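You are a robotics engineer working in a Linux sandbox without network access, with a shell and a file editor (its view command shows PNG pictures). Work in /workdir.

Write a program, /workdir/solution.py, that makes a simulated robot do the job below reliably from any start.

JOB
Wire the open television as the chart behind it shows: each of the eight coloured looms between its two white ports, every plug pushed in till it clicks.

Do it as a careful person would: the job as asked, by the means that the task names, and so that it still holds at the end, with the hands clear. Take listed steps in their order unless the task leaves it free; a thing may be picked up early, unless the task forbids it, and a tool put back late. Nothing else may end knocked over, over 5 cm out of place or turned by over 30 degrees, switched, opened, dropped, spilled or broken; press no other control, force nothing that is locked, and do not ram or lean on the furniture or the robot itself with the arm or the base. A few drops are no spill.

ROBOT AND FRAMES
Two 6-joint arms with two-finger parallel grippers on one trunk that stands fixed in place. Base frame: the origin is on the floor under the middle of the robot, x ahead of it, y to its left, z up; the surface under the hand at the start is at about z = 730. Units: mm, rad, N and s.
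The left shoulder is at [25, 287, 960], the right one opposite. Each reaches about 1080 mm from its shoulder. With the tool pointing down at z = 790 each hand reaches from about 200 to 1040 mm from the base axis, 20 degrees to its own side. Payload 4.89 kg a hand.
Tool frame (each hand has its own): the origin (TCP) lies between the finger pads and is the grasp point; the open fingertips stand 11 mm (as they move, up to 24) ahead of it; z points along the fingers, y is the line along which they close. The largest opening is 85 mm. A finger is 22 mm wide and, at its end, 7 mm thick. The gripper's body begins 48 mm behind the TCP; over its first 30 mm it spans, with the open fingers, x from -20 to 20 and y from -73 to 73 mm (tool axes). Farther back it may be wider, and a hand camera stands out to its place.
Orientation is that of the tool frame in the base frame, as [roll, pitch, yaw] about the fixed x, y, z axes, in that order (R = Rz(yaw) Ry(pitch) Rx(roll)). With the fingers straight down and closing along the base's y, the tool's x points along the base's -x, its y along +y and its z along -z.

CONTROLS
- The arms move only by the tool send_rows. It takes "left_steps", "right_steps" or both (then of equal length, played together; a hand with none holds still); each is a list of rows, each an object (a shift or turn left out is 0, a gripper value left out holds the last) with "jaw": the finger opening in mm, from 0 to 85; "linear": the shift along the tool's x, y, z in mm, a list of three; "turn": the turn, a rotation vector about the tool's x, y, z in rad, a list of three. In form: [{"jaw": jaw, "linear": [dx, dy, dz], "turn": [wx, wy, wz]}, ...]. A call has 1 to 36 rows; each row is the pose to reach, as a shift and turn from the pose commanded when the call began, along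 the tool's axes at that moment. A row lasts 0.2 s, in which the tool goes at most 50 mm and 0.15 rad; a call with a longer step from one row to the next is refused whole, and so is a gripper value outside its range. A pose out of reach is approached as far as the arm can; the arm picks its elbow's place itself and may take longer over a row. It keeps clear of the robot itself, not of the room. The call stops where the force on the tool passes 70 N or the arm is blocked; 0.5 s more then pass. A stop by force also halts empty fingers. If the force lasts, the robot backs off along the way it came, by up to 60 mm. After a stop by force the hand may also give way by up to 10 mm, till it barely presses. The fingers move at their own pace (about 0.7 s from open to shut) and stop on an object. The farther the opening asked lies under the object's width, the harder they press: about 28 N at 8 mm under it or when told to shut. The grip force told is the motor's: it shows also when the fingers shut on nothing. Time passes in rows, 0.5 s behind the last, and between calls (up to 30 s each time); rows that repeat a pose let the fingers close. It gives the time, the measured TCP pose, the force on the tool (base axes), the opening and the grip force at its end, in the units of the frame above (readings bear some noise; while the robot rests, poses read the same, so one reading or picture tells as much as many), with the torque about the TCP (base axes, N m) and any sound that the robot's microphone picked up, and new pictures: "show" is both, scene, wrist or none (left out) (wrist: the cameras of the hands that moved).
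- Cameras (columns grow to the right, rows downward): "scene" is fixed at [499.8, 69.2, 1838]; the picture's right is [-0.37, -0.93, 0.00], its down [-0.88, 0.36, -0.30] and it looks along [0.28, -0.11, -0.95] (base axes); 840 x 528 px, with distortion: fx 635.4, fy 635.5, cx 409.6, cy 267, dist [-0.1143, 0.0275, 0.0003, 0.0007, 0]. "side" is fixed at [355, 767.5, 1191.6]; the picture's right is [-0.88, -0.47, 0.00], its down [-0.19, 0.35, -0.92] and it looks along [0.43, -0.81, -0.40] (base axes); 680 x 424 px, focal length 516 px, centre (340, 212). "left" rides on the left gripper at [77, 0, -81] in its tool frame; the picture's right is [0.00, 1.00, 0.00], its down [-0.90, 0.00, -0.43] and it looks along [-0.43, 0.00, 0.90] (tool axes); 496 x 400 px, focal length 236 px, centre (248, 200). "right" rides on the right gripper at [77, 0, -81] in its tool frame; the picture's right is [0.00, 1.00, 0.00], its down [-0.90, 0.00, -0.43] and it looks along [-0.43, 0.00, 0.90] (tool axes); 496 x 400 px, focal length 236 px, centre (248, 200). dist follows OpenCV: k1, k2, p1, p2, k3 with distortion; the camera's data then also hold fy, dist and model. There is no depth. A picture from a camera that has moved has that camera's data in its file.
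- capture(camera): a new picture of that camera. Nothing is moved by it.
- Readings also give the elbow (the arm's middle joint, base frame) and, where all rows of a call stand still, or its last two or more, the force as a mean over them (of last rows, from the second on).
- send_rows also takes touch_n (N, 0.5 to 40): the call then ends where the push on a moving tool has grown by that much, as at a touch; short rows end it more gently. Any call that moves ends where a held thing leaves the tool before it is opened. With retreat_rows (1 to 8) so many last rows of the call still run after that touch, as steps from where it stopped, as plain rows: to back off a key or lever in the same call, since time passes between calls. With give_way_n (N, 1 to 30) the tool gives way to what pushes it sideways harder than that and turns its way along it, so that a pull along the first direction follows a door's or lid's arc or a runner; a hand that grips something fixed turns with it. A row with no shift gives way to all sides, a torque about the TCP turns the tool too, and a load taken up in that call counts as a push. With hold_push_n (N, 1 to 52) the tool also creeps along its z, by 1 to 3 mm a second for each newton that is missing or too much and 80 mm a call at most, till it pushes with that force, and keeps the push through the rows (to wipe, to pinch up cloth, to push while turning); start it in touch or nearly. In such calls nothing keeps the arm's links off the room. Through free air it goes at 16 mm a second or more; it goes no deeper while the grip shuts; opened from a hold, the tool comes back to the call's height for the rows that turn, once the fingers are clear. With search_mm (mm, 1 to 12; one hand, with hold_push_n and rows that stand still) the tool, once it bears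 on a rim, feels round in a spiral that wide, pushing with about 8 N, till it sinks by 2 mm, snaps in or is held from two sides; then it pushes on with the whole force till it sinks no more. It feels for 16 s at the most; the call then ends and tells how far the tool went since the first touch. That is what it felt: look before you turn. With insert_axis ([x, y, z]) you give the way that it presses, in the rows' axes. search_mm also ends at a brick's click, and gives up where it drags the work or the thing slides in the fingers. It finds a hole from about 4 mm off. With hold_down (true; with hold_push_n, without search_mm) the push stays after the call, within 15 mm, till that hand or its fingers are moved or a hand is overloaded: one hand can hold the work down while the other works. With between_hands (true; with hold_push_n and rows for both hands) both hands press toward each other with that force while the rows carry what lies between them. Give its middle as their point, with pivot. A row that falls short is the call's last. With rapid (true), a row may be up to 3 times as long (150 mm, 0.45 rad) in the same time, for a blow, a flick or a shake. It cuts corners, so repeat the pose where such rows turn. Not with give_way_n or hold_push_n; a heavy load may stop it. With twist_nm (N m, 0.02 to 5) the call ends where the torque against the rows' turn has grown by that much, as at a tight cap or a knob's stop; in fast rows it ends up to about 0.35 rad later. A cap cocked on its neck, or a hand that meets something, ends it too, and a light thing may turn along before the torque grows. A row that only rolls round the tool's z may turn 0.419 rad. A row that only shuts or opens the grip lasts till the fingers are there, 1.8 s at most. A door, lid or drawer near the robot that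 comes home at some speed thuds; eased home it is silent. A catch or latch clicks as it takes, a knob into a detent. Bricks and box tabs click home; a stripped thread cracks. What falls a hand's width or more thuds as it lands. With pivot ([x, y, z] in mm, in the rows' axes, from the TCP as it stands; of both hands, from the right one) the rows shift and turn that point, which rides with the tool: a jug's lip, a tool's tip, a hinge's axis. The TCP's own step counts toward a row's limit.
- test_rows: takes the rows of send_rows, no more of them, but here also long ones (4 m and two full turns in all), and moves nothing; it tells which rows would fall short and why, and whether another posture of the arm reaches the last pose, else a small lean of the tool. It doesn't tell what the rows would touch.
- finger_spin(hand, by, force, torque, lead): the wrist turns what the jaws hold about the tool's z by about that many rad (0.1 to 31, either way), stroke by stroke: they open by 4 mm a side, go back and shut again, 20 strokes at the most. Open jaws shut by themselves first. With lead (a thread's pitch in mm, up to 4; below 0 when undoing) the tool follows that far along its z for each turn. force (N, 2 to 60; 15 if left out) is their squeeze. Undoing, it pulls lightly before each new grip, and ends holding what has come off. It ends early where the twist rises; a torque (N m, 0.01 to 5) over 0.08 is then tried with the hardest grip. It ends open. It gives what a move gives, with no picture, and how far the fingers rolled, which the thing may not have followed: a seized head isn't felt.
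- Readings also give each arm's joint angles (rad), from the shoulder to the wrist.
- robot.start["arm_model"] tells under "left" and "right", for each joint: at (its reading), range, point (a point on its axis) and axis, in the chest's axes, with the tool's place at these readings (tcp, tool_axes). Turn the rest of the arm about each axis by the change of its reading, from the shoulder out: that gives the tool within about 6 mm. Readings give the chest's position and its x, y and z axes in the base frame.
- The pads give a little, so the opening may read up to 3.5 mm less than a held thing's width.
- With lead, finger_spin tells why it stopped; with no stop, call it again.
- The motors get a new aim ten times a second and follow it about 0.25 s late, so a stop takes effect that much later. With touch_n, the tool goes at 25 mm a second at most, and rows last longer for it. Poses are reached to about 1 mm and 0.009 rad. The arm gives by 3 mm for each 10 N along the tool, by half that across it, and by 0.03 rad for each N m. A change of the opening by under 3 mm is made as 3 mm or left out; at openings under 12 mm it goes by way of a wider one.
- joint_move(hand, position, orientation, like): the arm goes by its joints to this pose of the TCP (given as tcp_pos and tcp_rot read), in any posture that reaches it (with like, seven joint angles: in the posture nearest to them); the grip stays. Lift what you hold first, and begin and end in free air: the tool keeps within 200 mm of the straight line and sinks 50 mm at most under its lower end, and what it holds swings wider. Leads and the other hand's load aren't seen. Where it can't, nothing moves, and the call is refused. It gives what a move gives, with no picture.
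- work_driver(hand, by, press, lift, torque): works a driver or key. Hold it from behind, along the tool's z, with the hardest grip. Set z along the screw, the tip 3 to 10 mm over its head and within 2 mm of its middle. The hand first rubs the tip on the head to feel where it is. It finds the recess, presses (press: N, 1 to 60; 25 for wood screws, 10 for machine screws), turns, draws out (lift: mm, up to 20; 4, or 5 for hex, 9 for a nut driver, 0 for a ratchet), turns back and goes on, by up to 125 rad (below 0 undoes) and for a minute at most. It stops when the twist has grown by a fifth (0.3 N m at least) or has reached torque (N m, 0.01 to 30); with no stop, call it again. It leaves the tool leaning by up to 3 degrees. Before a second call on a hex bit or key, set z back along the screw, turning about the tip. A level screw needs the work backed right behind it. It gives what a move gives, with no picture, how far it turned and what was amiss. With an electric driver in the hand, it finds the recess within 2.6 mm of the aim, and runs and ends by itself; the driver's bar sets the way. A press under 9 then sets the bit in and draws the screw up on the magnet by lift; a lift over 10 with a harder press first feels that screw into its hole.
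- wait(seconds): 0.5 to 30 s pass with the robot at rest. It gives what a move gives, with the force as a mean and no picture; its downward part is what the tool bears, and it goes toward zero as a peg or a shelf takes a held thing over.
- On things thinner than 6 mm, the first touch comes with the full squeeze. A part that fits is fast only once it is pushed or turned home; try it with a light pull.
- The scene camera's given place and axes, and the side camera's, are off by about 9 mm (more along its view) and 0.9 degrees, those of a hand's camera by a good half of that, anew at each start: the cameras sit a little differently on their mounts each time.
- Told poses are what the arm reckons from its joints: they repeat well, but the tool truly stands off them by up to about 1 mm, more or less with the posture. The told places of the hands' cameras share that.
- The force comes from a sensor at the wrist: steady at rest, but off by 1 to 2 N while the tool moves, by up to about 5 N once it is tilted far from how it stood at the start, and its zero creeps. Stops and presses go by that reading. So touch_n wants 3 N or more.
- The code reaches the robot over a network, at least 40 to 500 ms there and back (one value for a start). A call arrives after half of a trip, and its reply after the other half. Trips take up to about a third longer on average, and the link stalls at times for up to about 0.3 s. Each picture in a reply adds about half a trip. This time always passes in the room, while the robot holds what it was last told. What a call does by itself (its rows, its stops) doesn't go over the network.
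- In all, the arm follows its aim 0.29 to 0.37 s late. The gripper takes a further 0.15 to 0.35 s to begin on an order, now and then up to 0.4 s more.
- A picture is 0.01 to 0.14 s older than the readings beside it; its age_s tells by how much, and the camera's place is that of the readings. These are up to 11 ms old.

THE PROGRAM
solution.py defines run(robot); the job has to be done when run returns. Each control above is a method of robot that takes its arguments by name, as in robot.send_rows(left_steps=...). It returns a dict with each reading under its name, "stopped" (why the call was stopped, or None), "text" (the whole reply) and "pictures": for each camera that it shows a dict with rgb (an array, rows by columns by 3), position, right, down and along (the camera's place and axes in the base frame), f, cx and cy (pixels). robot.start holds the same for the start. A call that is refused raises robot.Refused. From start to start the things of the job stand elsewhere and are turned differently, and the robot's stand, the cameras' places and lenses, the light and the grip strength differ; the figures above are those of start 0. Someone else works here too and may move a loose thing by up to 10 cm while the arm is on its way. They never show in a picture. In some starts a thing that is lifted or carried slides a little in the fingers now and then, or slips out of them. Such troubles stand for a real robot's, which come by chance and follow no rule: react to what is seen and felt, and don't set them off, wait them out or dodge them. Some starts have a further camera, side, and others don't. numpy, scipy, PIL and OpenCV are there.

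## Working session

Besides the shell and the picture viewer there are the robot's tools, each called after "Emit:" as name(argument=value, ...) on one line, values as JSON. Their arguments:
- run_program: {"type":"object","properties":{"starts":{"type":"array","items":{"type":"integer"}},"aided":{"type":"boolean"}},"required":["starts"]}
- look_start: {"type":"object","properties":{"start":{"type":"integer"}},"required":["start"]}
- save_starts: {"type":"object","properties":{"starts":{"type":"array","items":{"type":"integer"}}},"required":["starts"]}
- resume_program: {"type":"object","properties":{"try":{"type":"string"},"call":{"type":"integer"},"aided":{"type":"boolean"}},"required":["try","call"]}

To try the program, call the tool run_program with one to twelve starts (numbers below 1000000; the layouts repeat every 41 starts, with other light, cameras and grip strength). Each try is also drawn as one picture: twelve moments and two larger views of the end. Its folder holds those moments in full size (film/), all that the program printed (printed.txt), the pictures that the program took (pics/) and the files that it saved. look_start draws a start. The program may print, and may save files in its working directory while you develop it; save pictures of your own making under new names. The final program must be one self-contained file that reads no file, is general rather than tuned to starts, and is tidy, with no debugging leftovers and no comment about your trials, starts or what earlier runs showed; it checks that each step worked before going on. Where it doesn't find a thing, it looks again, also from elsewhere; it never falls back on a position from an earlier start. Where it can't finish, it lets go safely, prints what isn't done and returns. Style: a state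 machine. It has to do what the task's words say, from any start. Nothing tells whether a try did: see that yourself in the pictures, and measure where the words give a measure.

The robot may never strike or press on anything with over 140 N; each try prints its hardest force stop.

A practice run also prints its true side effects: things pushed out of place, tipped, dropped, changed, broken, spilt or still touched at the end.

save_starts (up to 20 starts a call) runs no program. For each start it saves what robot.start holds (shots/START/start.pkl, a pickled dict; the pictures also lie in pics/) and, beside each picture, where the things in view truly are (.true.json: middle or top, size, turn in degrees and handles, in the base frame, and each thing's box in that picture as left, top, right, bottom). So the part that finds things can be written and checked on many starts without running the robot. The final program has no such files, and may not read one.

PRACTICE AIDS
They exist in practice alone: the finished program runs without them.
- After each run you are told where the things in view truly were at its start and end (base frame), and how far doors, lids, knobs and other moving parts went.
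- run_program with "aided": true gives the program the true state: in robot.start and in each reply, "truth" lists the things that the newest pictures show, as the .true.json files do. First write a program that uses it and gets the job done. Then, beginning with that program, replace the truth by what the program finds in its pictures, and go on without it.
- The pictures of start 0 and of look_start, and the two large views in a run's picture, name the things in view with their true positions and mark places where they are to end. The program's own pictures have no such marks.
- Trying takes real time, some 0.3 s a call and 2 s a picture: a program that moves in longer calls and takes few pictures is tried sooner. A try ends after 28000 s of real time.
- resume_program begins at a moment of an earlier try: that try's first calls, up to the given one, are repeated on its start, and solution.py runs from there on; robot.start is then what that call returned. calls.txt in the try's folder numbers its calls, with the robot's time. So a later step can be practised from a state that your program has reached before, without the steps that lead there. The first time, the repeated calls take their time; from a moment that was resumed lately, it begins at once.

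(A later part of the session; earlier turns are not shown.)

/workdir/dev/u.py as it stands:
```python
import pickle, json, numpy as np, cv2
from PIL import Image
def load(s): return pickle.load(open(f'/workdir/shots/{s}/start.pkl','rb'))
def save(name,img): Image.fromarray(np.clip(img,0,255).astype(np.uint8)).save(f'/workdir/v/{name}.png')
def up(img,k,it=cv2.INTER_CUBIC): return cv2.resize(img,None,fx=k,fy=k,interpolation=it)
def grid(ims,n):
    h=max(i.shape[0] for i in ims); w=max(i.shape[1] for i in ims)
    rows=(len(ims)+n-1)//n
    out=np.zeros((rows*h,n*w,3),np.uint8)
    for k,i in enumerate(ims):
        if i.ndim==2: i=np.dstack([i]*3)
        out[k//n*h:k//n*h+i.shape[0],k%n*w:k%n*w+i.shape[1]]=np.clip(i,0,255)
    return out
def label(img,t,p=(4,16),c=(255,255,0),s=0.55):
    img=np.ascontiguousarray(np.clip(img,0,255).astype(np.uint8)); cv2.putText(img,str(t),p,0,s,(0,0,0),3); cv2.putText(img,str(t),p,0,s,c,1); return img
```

View /workdir/v/b0.png

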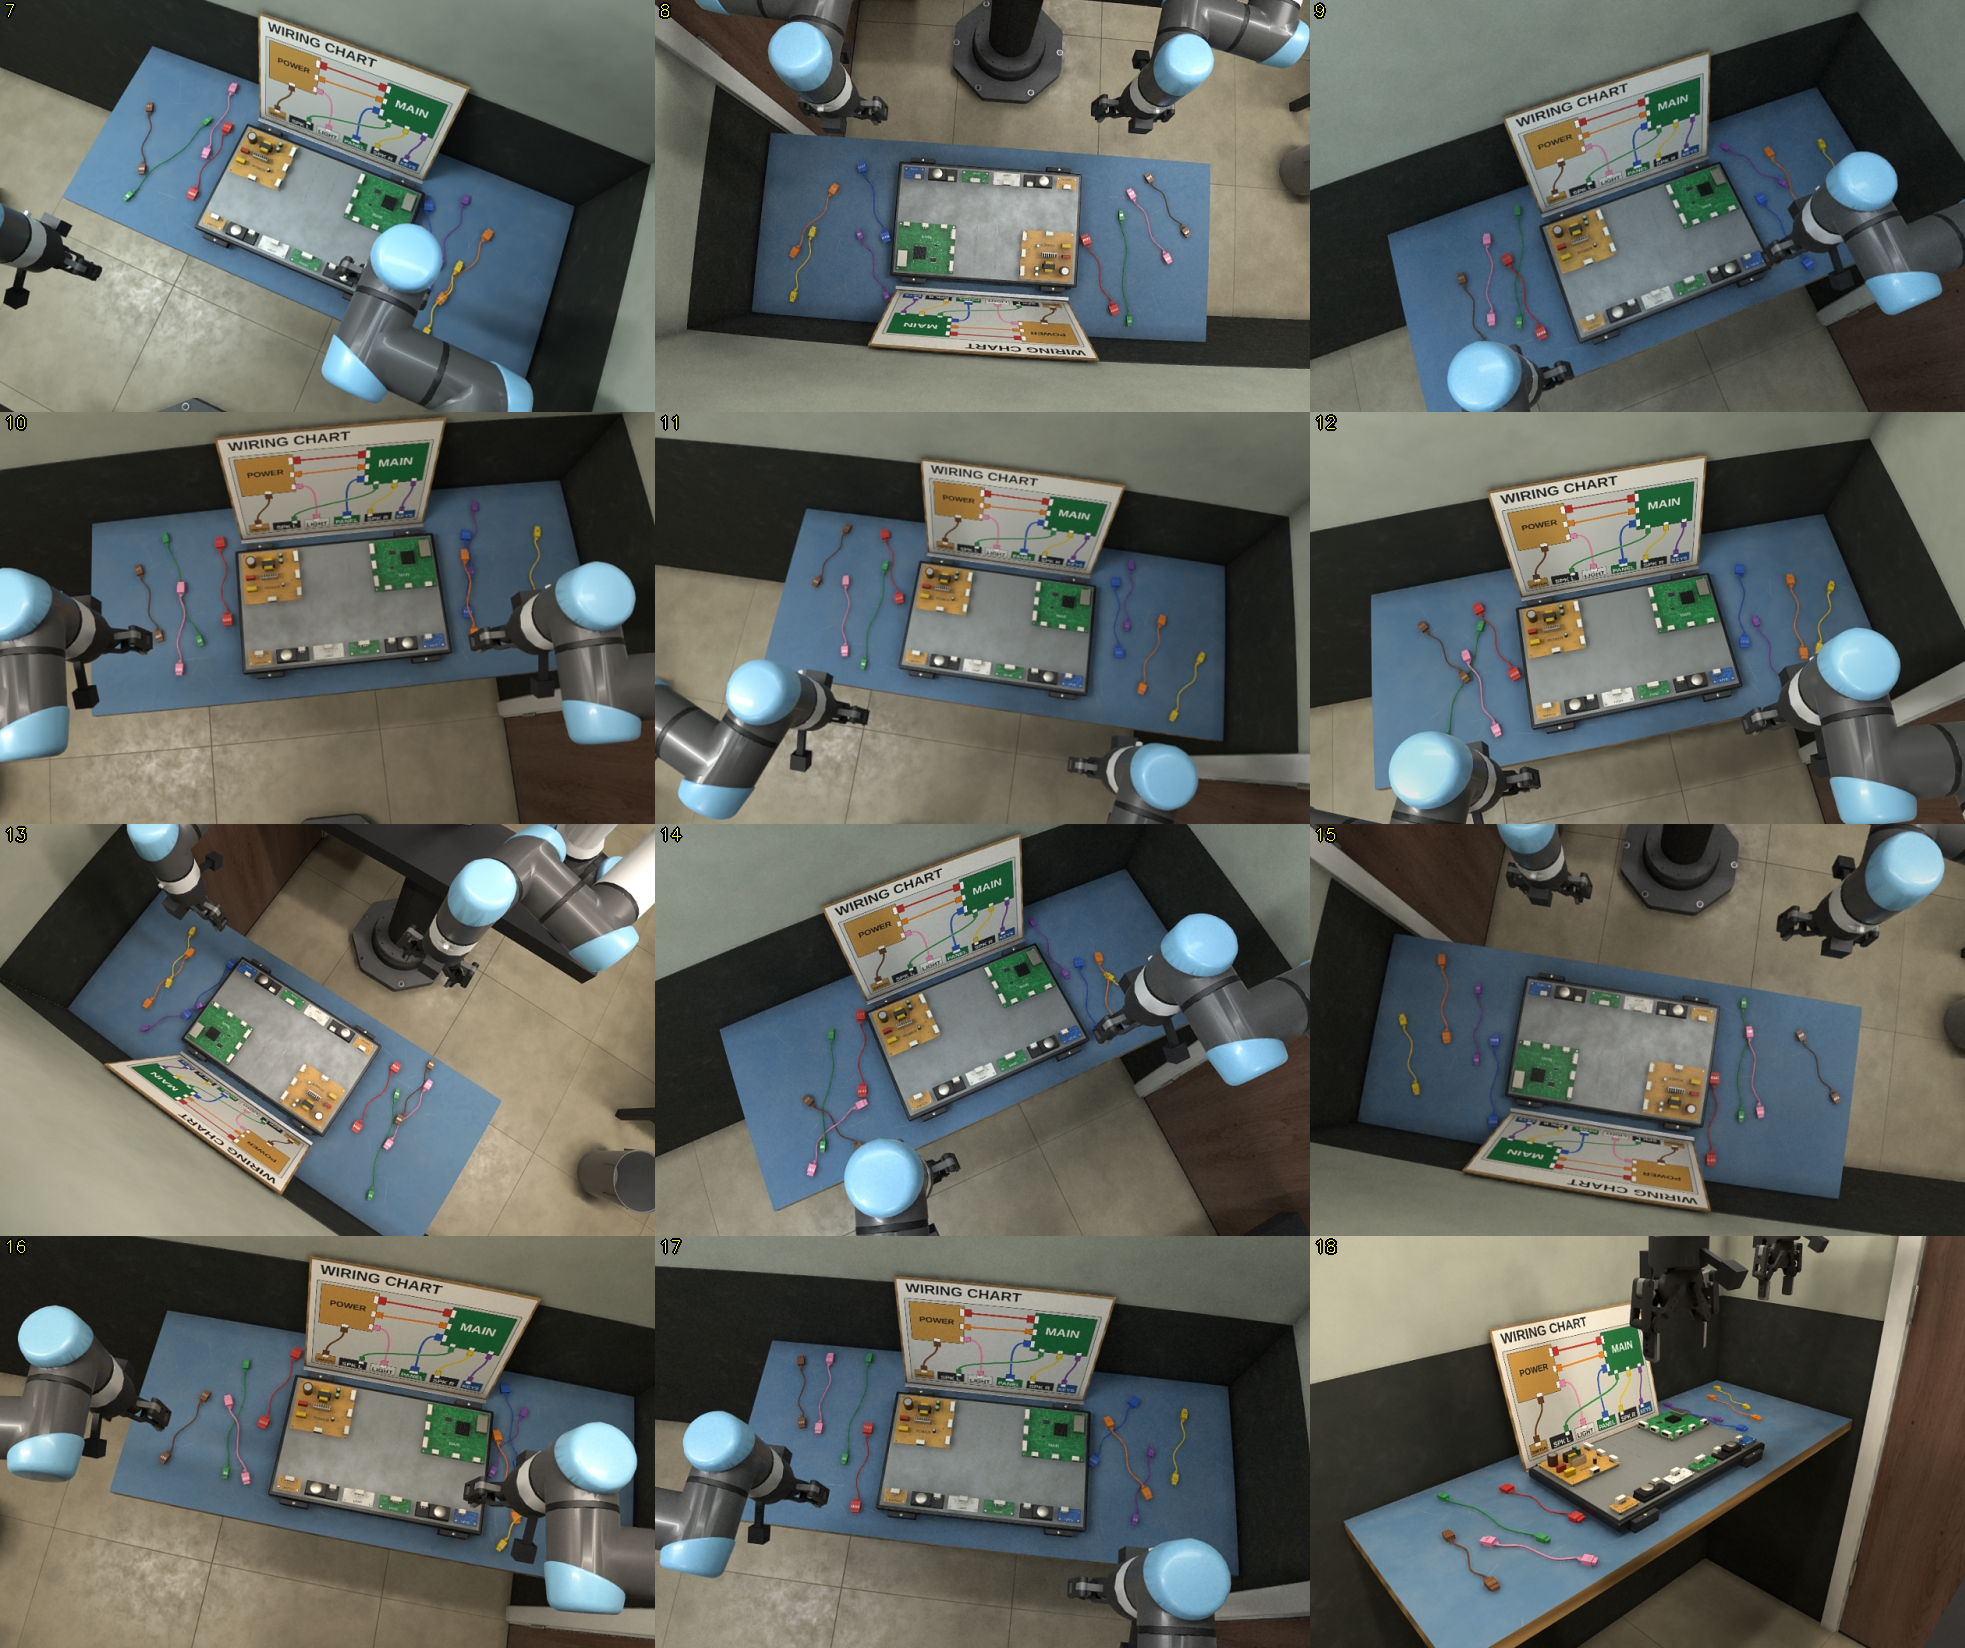

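View /workdir/v/b1.png

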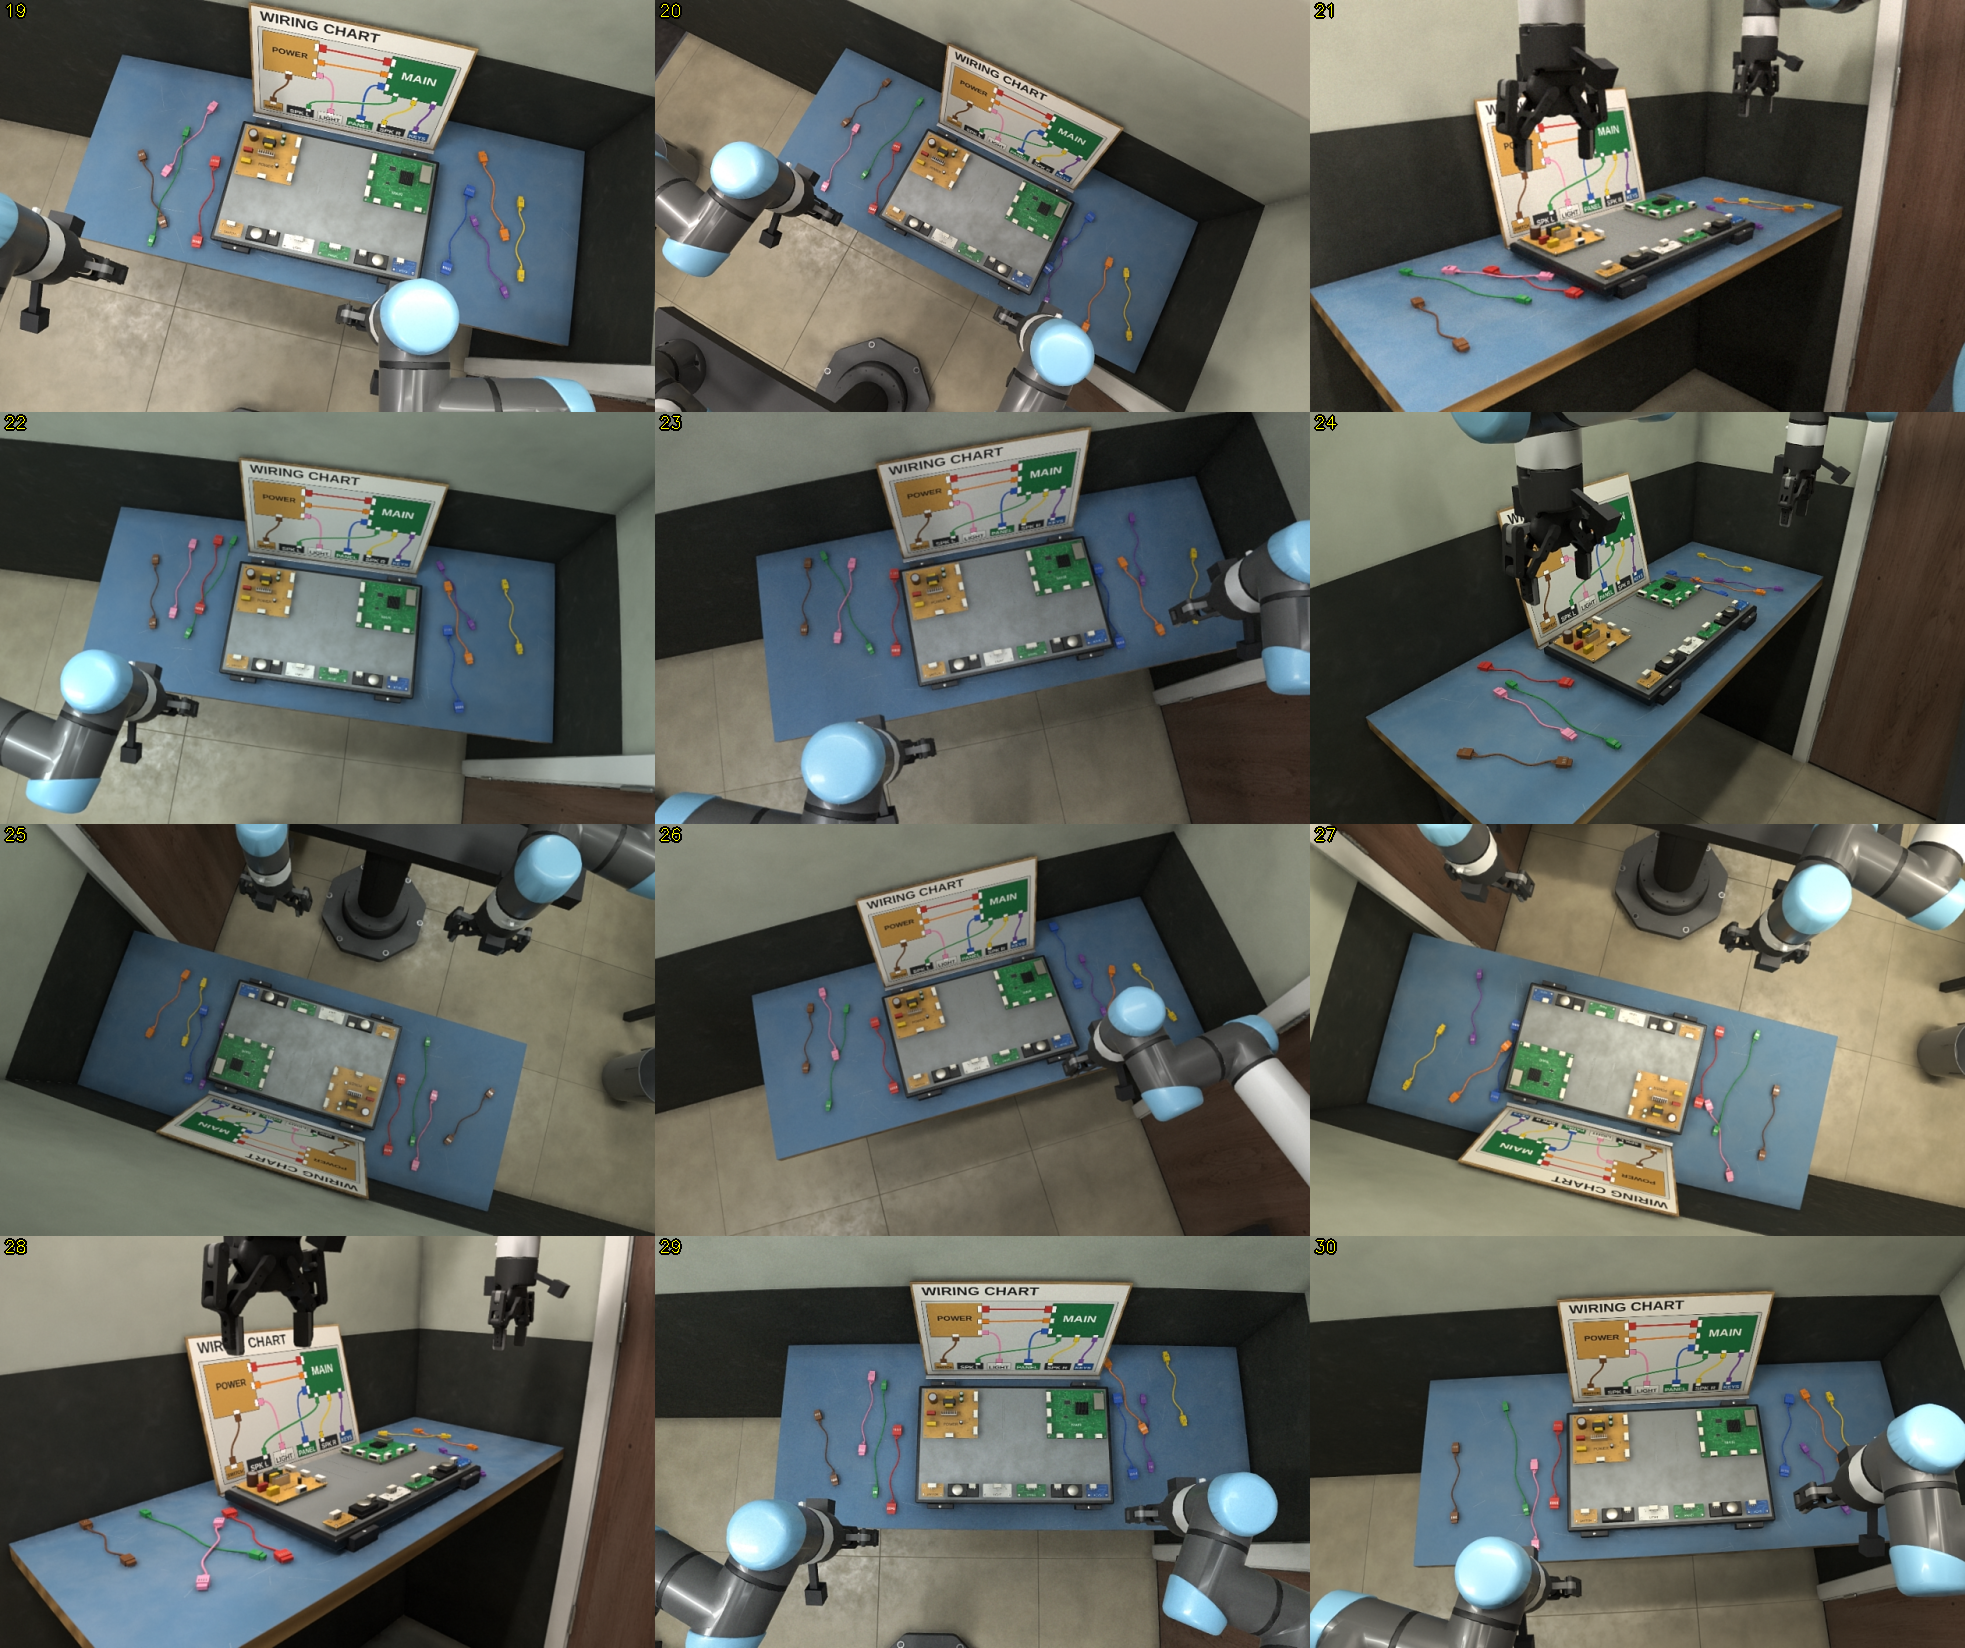

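View /workdir/v/b2.png

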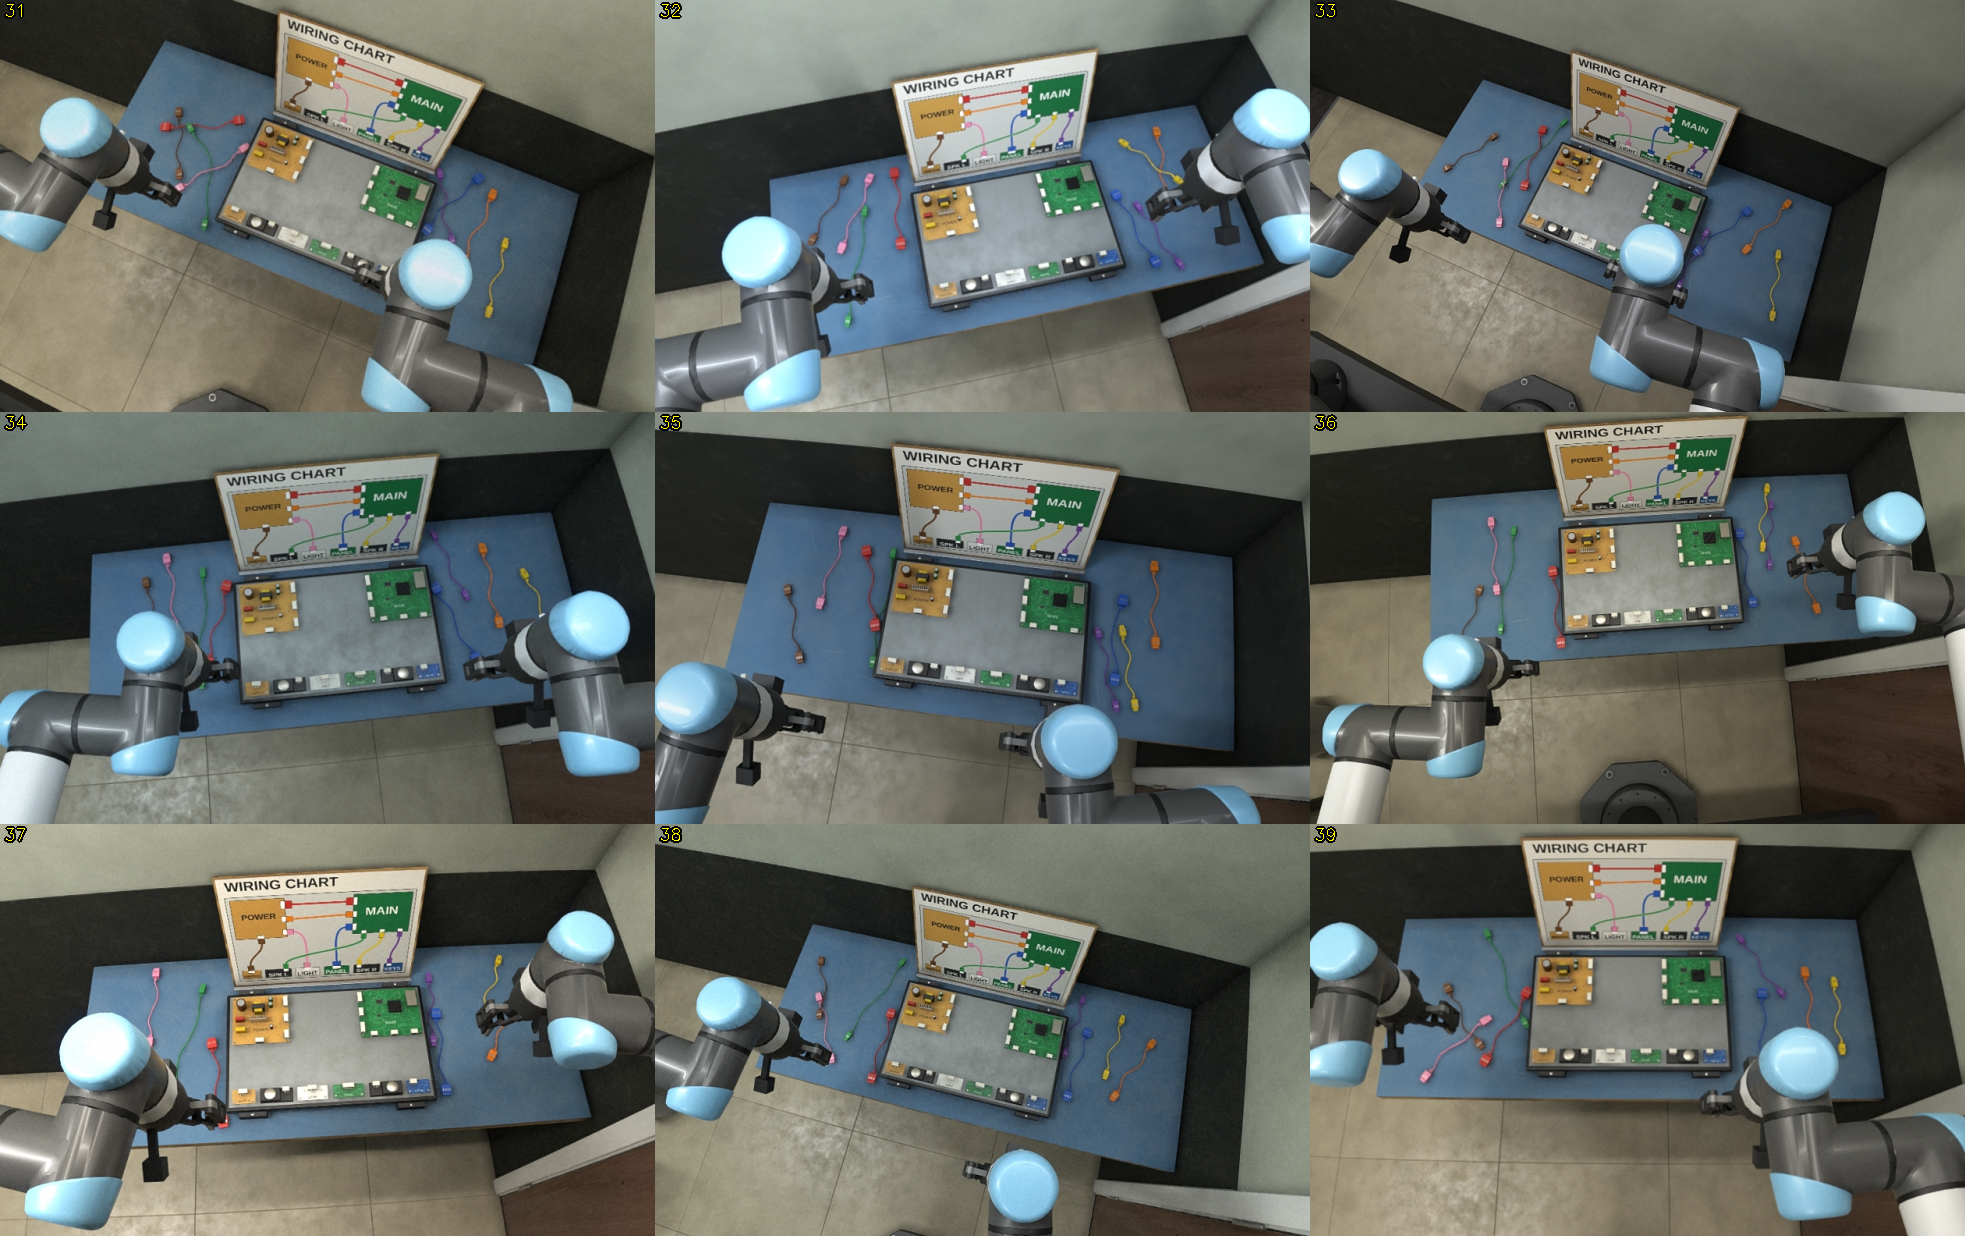

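```bash
cd /workdir/dev; cat >> u.py <<'E'
def project(c,P):
    d=np.asarray(P,float)-c['position']
    z=d@c['along']; z=np.where(z>1,z,np.nan)
    x=d@c['right']/z; y=d@c['down']/z
    if 'dist' in c:
        k1,k2,p1,p2,k3=c['dist']; r2=x*x+y*y; g=1+k1*r2+k2*r2*r2+k3*r2**3
        x,y=x*g+2*p1*x*y+p2*(r2+2*x*x), y*g+p1*(r2+2*y*y)+2*p2*x*y
    return np.stack([c['cx']+c['f']*x,c['cy']+c.get('fy',c['f'])*y],-1)
def ortho(c,x0,x1,y0,y1,z,res=1.0):
    xs=np.arange(x1,x0,-res); ys=np.arange(y1,y0,-res)
    X,Y=np.meshgrid(xs,ys,indexing='ij')
    uv=np.nan_to_num(project(c,np.stack([X,Y,np.full_like(X,z)],-1)),nan=-9).astype(np.float32)
    return cv2.remap(c['rgb'],uv[...,0],uv[...,1],cv2.INTER_CUBIC)
E
python3 -c "
from u import *
d=load(0)
ims=[]
for c in ['scene','left','right']:
    o=ortho(d['pictures'][c],550,1150,-700,600,760)
    for x in range(600,1150,100): cv2.line(o,(0,1150-x),(1300,1150-x),(255,255,255),1); o=label(o,x,(0,1150-x))
    for y in range(-600,600,100): cv2.line(o,(600-y,0),(600-y,600),(255,255,255),1); o=label(o,y,(600-y,14))
    ims.append(o)
save('a',grid(ims,1))
for s in [0,1,2,3,4,5]:
  print({k:({a:b for a,b in p.items() if a in('f','cx','cy','dist','model')},p['rgb'].shape) for k,p in load(s)['pictures'].items()})
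"
```

```text
{'scene': ({'f': 635.4, 'cx': 409.6, 'cy': 267.0, 'dist': array([-0.1143,  0.0275,  0.0003,  0.0007,  0.    ]), 'model': 'radial'}, (528, 840, 3)), 'right': ({'f': 235.9, 'cx': 248.0, 'cy': 200.0}, (400, 496, 3)), 'left': ({'f': 235.9, 'cx': 248.0, 'cy': 200.0}, (400, 496, 3)), 'side': ({'f': 515.6, 'cx': 340.0, 'cy': 212.0}, (424, 680, 3))}
{'scene': ({'f': 655.0, 'cx': 409.6, 'cy': 267.0, 'dist': array([-0.1143,  0.0275,  0.0003,  0.0007,  0.    ]), 'model': 'radial'}, (528, 840, 3)), 'right': ({'f': 235.9, 'cx': 248.0, 'cy': 200.0}, (400, 496, 3)), 'left': ({'f': 235.9, 'cx': 248.0, 'cy': 200.0}, (400, 496, 3)), 'side': ({'f': 582.5, 'cx': 340.0, 'cy': 212.0}, (424, 680, 3))}
{'scene': ({'f': 655.0, 'cx': 409.6, 'cy': 267.0, 'dist': array([-0.1143,  0.0275,  0.0003,  0.0007,  0.    ]), 'model': 'radial'}, (528, 840, 3)), 'right': ({'f': 235.9, 'cx': 248.0, 'cy': 200.0}, (400, 496, 3)), 'left': ({'f': 235.9, 'cx': 248.0, 'cy': 200.0}, (400, 496, 3)), 'side': ({'f': 511.7, 'cx': 340.0, 'cy': 212.0}, (424, 680, 3))}
{'scene': ({'f': 642.5, 'cx': 409.6, 'cy': 267.0, 'dist': array([-0.1143,  0.0275,  0.0003,  0.0007,  0.    ]), 'model': 'radial'}, (528, 840, 3)), 'right': ({'f': 235.9, 'cx': 248.0, 'cy': 200.0}, (400, 496, 3)), 'left': ({'f': 235.9, 'cx': 248.0, 'cy': 200.0}, (400, 496, 3)), 'side': ({'f': 582.5, 'cx': 340.0, 'cy': 212.0}, (424, 680, 3))}
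{'scene': ({'f': 585.8, 'cx': 409.6, 'cy': 267.0, 'dist': array([-0.1143,  0.0275,  0.0003,  0.0007,  0.    ]), 'model': 'radial'}, (528, 840, 3)), 'right': ({'f': 235.9, 'cx': 248.0, 'cy': 200.0}, (400, 496, 3)), 'left': ({'f': 235.9, 'cx': 248.0, 'cy': 200.0}, (400, 496, 3)), 'side': ({'f': 582.5, 'cx': 340.0, 'cy': 212.0}, (424, 680, 3))}
{'scene': ({'f': 512.7, 'cx': 409.6, 'cy': 267.0, 'dist': array([-0.1143,  0.0275,  0.0003,  0.0007,  0.    ]), 'model': 'radial'}, (528, 840, 3)), 'right': ({'f': 235.9, 'cx': 248.0, 'cy': 200.0}, (400, 496, 3)), 'left': ({'f': 235.9, 'cx': 248.0, 'cy': 200.0}, (400, 496, 3)), 'side': ({'f': 582.5, 'cx': 340.0, 'cy': 212.0}, (424, 680, 3))}
```

View /workdir/v/a.png

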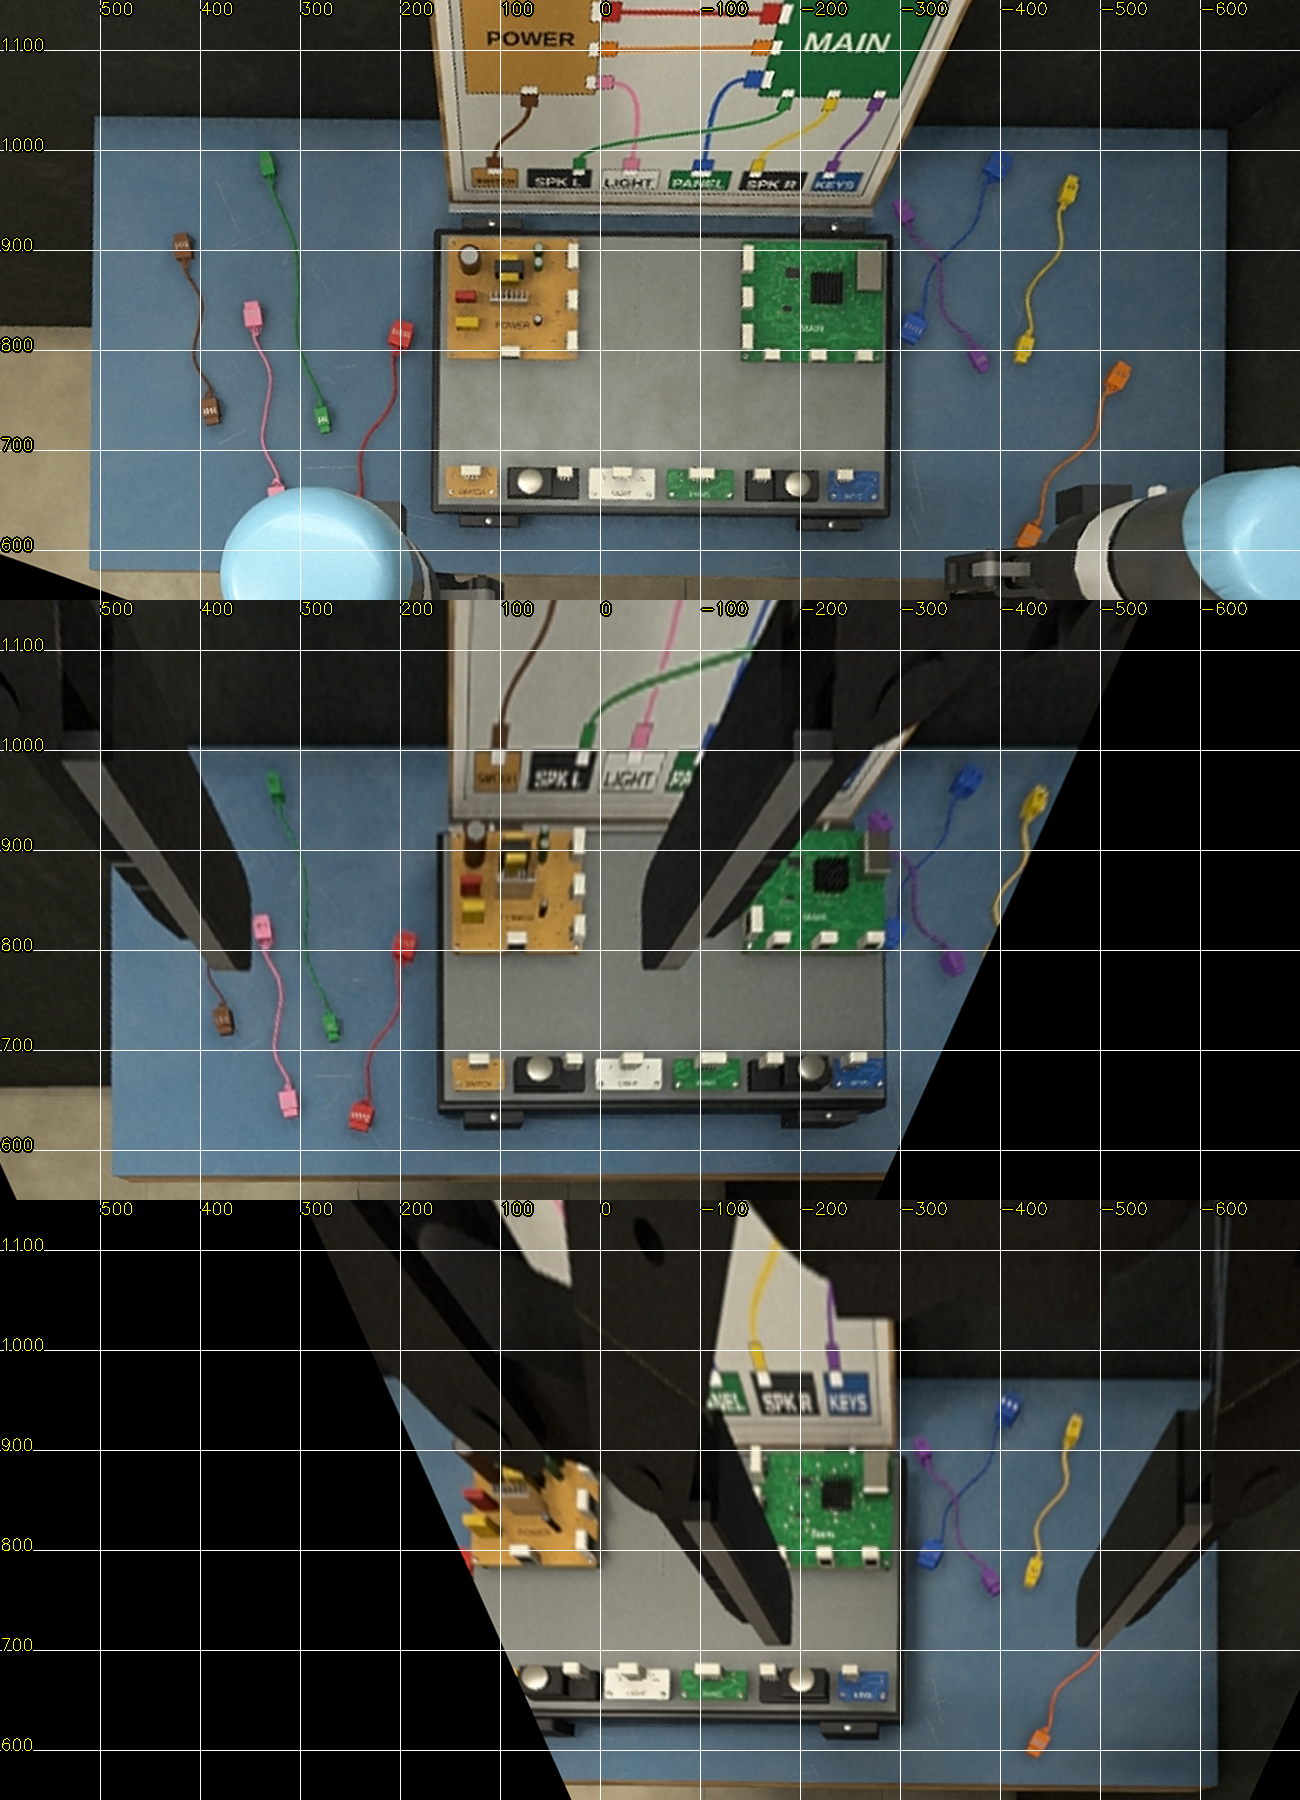

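```bash
cd /workdir; cat > dev/base.py <<'E'
import numpy as np, pickle, time
from scipy.spatial.transform import Rotation as Rot
def down(yaw, tilt=0.0):
    """tool down; yaw = direction of -x tool (camera looks that way)"""
    R0=np.diag([-1.0,1.0,-1.0])
    return Rot.from_euler('z',yaw).as_matrix()@Rot.from_euler('y',-tilt).as_matrix()@R0
class Arm:
    def __init__(s,robot,side):
        s.robot=robot; s.side=side; s.sync(robot.start); s.log=[]
    def sync(s,r):
        s.p=np.array(r[s.side+'_tcp_pos'],float); s.R=Rot.from_euler('xyz',r[s.side+'_tcp_rot']).as_matrix(); s.r=r
    def rows(s,p,R,step=45,ang=0.14,jaw=None,hold=0):
        d=s.R.T@(np.array(p,float)-s.p); w=Rot.from_matrix(s.R.T@R).as_rotvec()
        n=int(max(1,np.ceil(np.linalg.norm(d)/step),np.ceil(np.linalg.norm(w)/ang)))
        rows=[{'linear':(d*k/n).tolist(),'turn':(w*k/n).tolist()} for k in range(1,n+1)]
        rows+= [dict(rows[-1]) for _ in range(hold)]
        if jaw is not None:
            for r in rows: r['jaw']=jaw
        return rows
    def go(s,p,R=None,step=45,ang=0.14,jaw=None,hold=0,verbose=True,**kw):
        R=s.R if R is None else R
        r=s.robot.send_rows(**{s.side+'_steps':s.rows(p,R,step,ang,jaw,hold)},**kw)
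        s.r=r
        if r['stopped']: s.sync(r)
        else: s.p=np.array(p,float); s.R=R
        if verbose: s.say(p,r)
        return r
    def say(s,p,r):
        print(s.side,'t',r['time'],'aim',np.round(p,1),'at',r[s.side+'_tcp_pos'],r[s.side+'_tcp_rot'],'F',r[s.side+'_contact_force'],'T',r[s.side+'_torque'],'w',r[s.side+'_gripper_width'],r[s.side+'_grip_force'],'stop',r['stopped'],{k:v for k,v in r.items() if not k.startswith(('left_','right_','chest')) and k not in('time','text','pictures','stopped','truth')})
    def shot(s,name):
        r=s.robot.capture(camera=s.side)
        pic=r['pictures'][s.side]
        pic=dict(pic); pic['tcp']=s.r[s.side+'_tcp_pos']; pic['rot']=s.r[s.side+'_tcp_rot']; pic['jaw']=s.r[s.side+'_gripper_width']; pic['q']=s.r[s.side+'_joint angles']
        pickle.dump(pic,open(name+'.pkl','wb'))
        return r
E
cat > dev/e1.py <<'E'
def run(robot):
    L=Arm(robot,'left'); Rr=Arm(robot,'right')
    r=Rr.go([450,-420,1000],down(0))
    print(r['text'])
    r=L.go([780,-60,1000],down(0),hold=2); r=L.shot('a0'); print(r['text'], list(r))
    L.go([780,-60,900],down(0),hold=2); L.shot('a1')
    L.go([770,80,830],down(0),hold=2); L.shot('a2')
    L.go([770,-170,830],down(0),hold=2); L.shot('a3')
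    L.go([790,-170,805],down(0),hold=2); L.shot('a4')
    L.go([850,-30,830],down(0)); L.go([850,0,810],down(np.pi/2),hold=2); L.shot('a5')
    L.go([750,0,830],down(np.pi/2));
    print(robot.test_rows(left_steps=L.rows([700,0,830],down(np.pi*0.99)))['text'])
    L.go([750,0,850],down(0));
    print(robot.test_rows(left_steps=L.rows([700,0,830],down(-np.pi*0.99)))['text'])
    L.go([700,0,830],down(0),hold=2); L.shot('a6')
    L.go([700,-120,830],down(0),hold=2); L.shot('a7')
    L.go([750,300,830],down(0),hold=2); L.shot('a8')
    L.go([657,318,790],down(0),hold=2); L.shot('a9')
    L.go([844,345,790],down(0),hold=2); L.shot('a10')
    L.go([844,345,790],down(0),jaw=30,hold=4); L.shot('a11')
    L.go([844,345,790],down(0),jaw=0,hold=4); L.shot('a12')
    L.go([745,387,770],down(0),jaw=85,hold=4); L.shot('a13')
    L.go([745,387,770],down(np.pi/2),hold=2); L.shot('a14')
    L.go([725,280,770],down(np.pi/2),hold=2); L.shot('a15')
    L.go([725,280,770],down(0),hold=2); L.shot('a16')
    L.go([725,280,900],down(0),hold=2)
E
cat dev/base.py dev/e1.py > solution.py
```

```text
(no output)
```

Emit:
run_program(starts=[0], aided=true)

```text
start 0: the program ran to its end; ended at 49 s after 41 calls; force stops 0; side effects: none; picture: runs/003_start0/film.png
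truly, at the start (base frame, mm): red loom middle [734.0, 220.0, 732.0]; red plug middle [643.0, 243.0, 735.0], turned 75.0 degrees; red plug middle [825.0, 196.0, 735.0], turned -105.0 degrees; orange loom middle [709.0, -483.0, 732.0]; orange plug middle [627.0, -438.0, 735.0], turned 61.0 degrees; orange plug middle [792.0, -528.0, 735.0], turned -119.0 degrees; pink loom middle [750.0, 332.0, 732.0]; pink plug middle [657.0, 318.0, 735.0], turned 98.0 degrees; pink plug middle [844.0, 345.0, 735.0], turned -82.0 degrees; brown loom middle [828.0, 402.0, 732.0]; brown plug middle [745.0, 387.0, 735.0], turned 100.0 degrees; brown plug middle [911.0, 417.0, 735.0], turned -80.0 degrees; blue loom middle [920.0, -361.0, 732.0]; blue plug middle [836.0, -319.0, 735.0], turned 65.0 degrees; blue plug middle [1003.0, -405.0, 735.0], turned -118.0 degrees; green loom middle [867.0, 303.0, 732.0]
truly, at the end (base frame, mm): red loom middle [734.0, 220.0, 732.0]; red plug middle [643.0, 243.0, 735.0], turned 75.0 degrees; red plug middle [825.0, 196.0, 735.0], turned -105.0 degrees; orange loom middle [709.0, -483.0, 732.0]; orange plug middle [627.0, -438.0, 735.0], turned 61.0 degrees; orange plug middle [792.0, -528.0, 735.0], turned -119.0 degrees; pink loom middle [750.0, 332.0, 732.0]; pink plug middle [657.0, 318.0, 735.0], turned 98.0 degrees; pink plug middle [844.0, 345.0, 735.0], turned -82.0 degrees; brown loom middle [828.0, 402.0, 732.0]; brown plug middle [745.0, 387.0, 735.0], turned 100.0 degrees; brown plug middle [911.0, 417.0, 735.0], turned -80.0 degrees; blue loom middle [920.0, -361.0, 732.0]; blue plug middle [836.0, -319.0, 735.0], turned 65.0 degrees; blue plug middle [1003.0, -405.0, 735.0], turned -118.0 degrees; green loom middle [867.0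, 303.0, 732.0]
im [700   0 830] at [678.1, 2.5, 853.3] [-3.136, 0.007, -3.136] F [-1.5, -0.3, 0.1] T [0.01, -0.24, -0.01] w 85.0 0.1 stop None {"left joints allow a turn about the tool's z of": [3.316, -2.618]}
left t 24.3 aim [ 700 -120  830] at [678.0, -118.3, 853.9] [-3.136, 0.007, -3.136] F [0.4, -0.6, 0.3] T [0.06, 0.04, 0.0] w 85.0 0.1 stop None {"left joints allow a turn about the tool's z of": [3.491, -2.443]}
left t 27.4 aim [750 300 830] at [727.9, 302.1, 852.5] [-3.136, 0.005, -3.138] F [0.0, -0.3, 0.4] T [0.03, -0.03, 0.0] w 85.0 0.0 stop None {"left joints allow a turn about the tool's z of": [2.967, -2.967]}
left t 29.2 aim [657 318 790] at [635.3, 320.0, 812.7] [-3.137, 0.007, -3.137] F [0.1, 0.3, 1.4] T [-0.06, -0.02, 0.0] w 85.0 0.0 stop None {"left joints allow a turn about the tool's z of": [2.967, -2.967]}
left t 31.4 aim [844 345 790] at [822.3, 347.2, 812.8] [-3.136, 0.005, -3.138] F [0.1, 0.3, 0.1] T [-0.07, -0.03, -0.03] w 85.0 0.1 stop None {"left joints allow a turn about the tool's z of": [2.967, -3.142]}
left t 33.9 aim [844 345 790] at [822.3, 347.2, 812.9] [-3.136, 0.005, -3.138] F [0.1, 0.1, 0.4] T [-0.04, -0.03, -0.02] w 30.0 0.0 stop None {"left joints allow a turn about the tool's z of": [2.967, -3.142]}
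left t 36.3 aim [844 345 790] at [822.3, 347.2, 812.9] [-3.136, 0.005, -3.138] F [0.2, 0.2, 0.3] T [-0.05, 0.0, -0.03] w 0.0 22.4 stop None {"left joints allow a turn about the tool's z of": [2.967, -3.142]}
left t 38.6 aim [745 387 770] at [723.7, 388.6, 792.9] [-3.138, 0.003, -3.138] F [0.4, -0.6, 0.9] T [0.06, 0.03, -0.02] w 85.0 0.0 stop None {"left joints allow a turn about the tool's z of": [2.793, -3.142]}
left t 42.1 aim [745 387 770] at [723.7, 388.4, 792.9] [-3.138, -0.002, -1.572] F [0.4, -0.5, 1.2] T [0.02, 0.05, -0.01] w 85.0 0.0 stop None {"left joints allow a turn about the tool's z of": [4.363, -1.571]}
left t 43.9 aim [725 280 770] at [703.3, 281.4, 793.0] [-3.138, -0.001, -1.574] F [0.7, 0.7, 0.8] T [-0.12, 0.08, -0.01] w 85.0 0.0 stop None {"left joints allow a turn about the tool's z of": [4.538, -1.396]}
left t 47.5 aim [725 280 770] at [703.3, 281.3, 792.5] [-3.14, 0.007, -3.141] F [0.4, -0.8, -0.1] T [0.11, 0.03, -0.02] w 85.0 0.1 stop None {"left joints allow a turn about the tool's z of": [2.967, -2.967]}
left t 49.3 aim [725 280 900] at [702.8, 281.6, 922.9] [-3.14, 0.007, -3.141] F [-0.8, -0.6, -0.2] T [0.07, -0.13, -0.02] w 85.0 0.1 stop None {"left joints allow a turn about the tool's z of": [2.967, -2.967]}
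```

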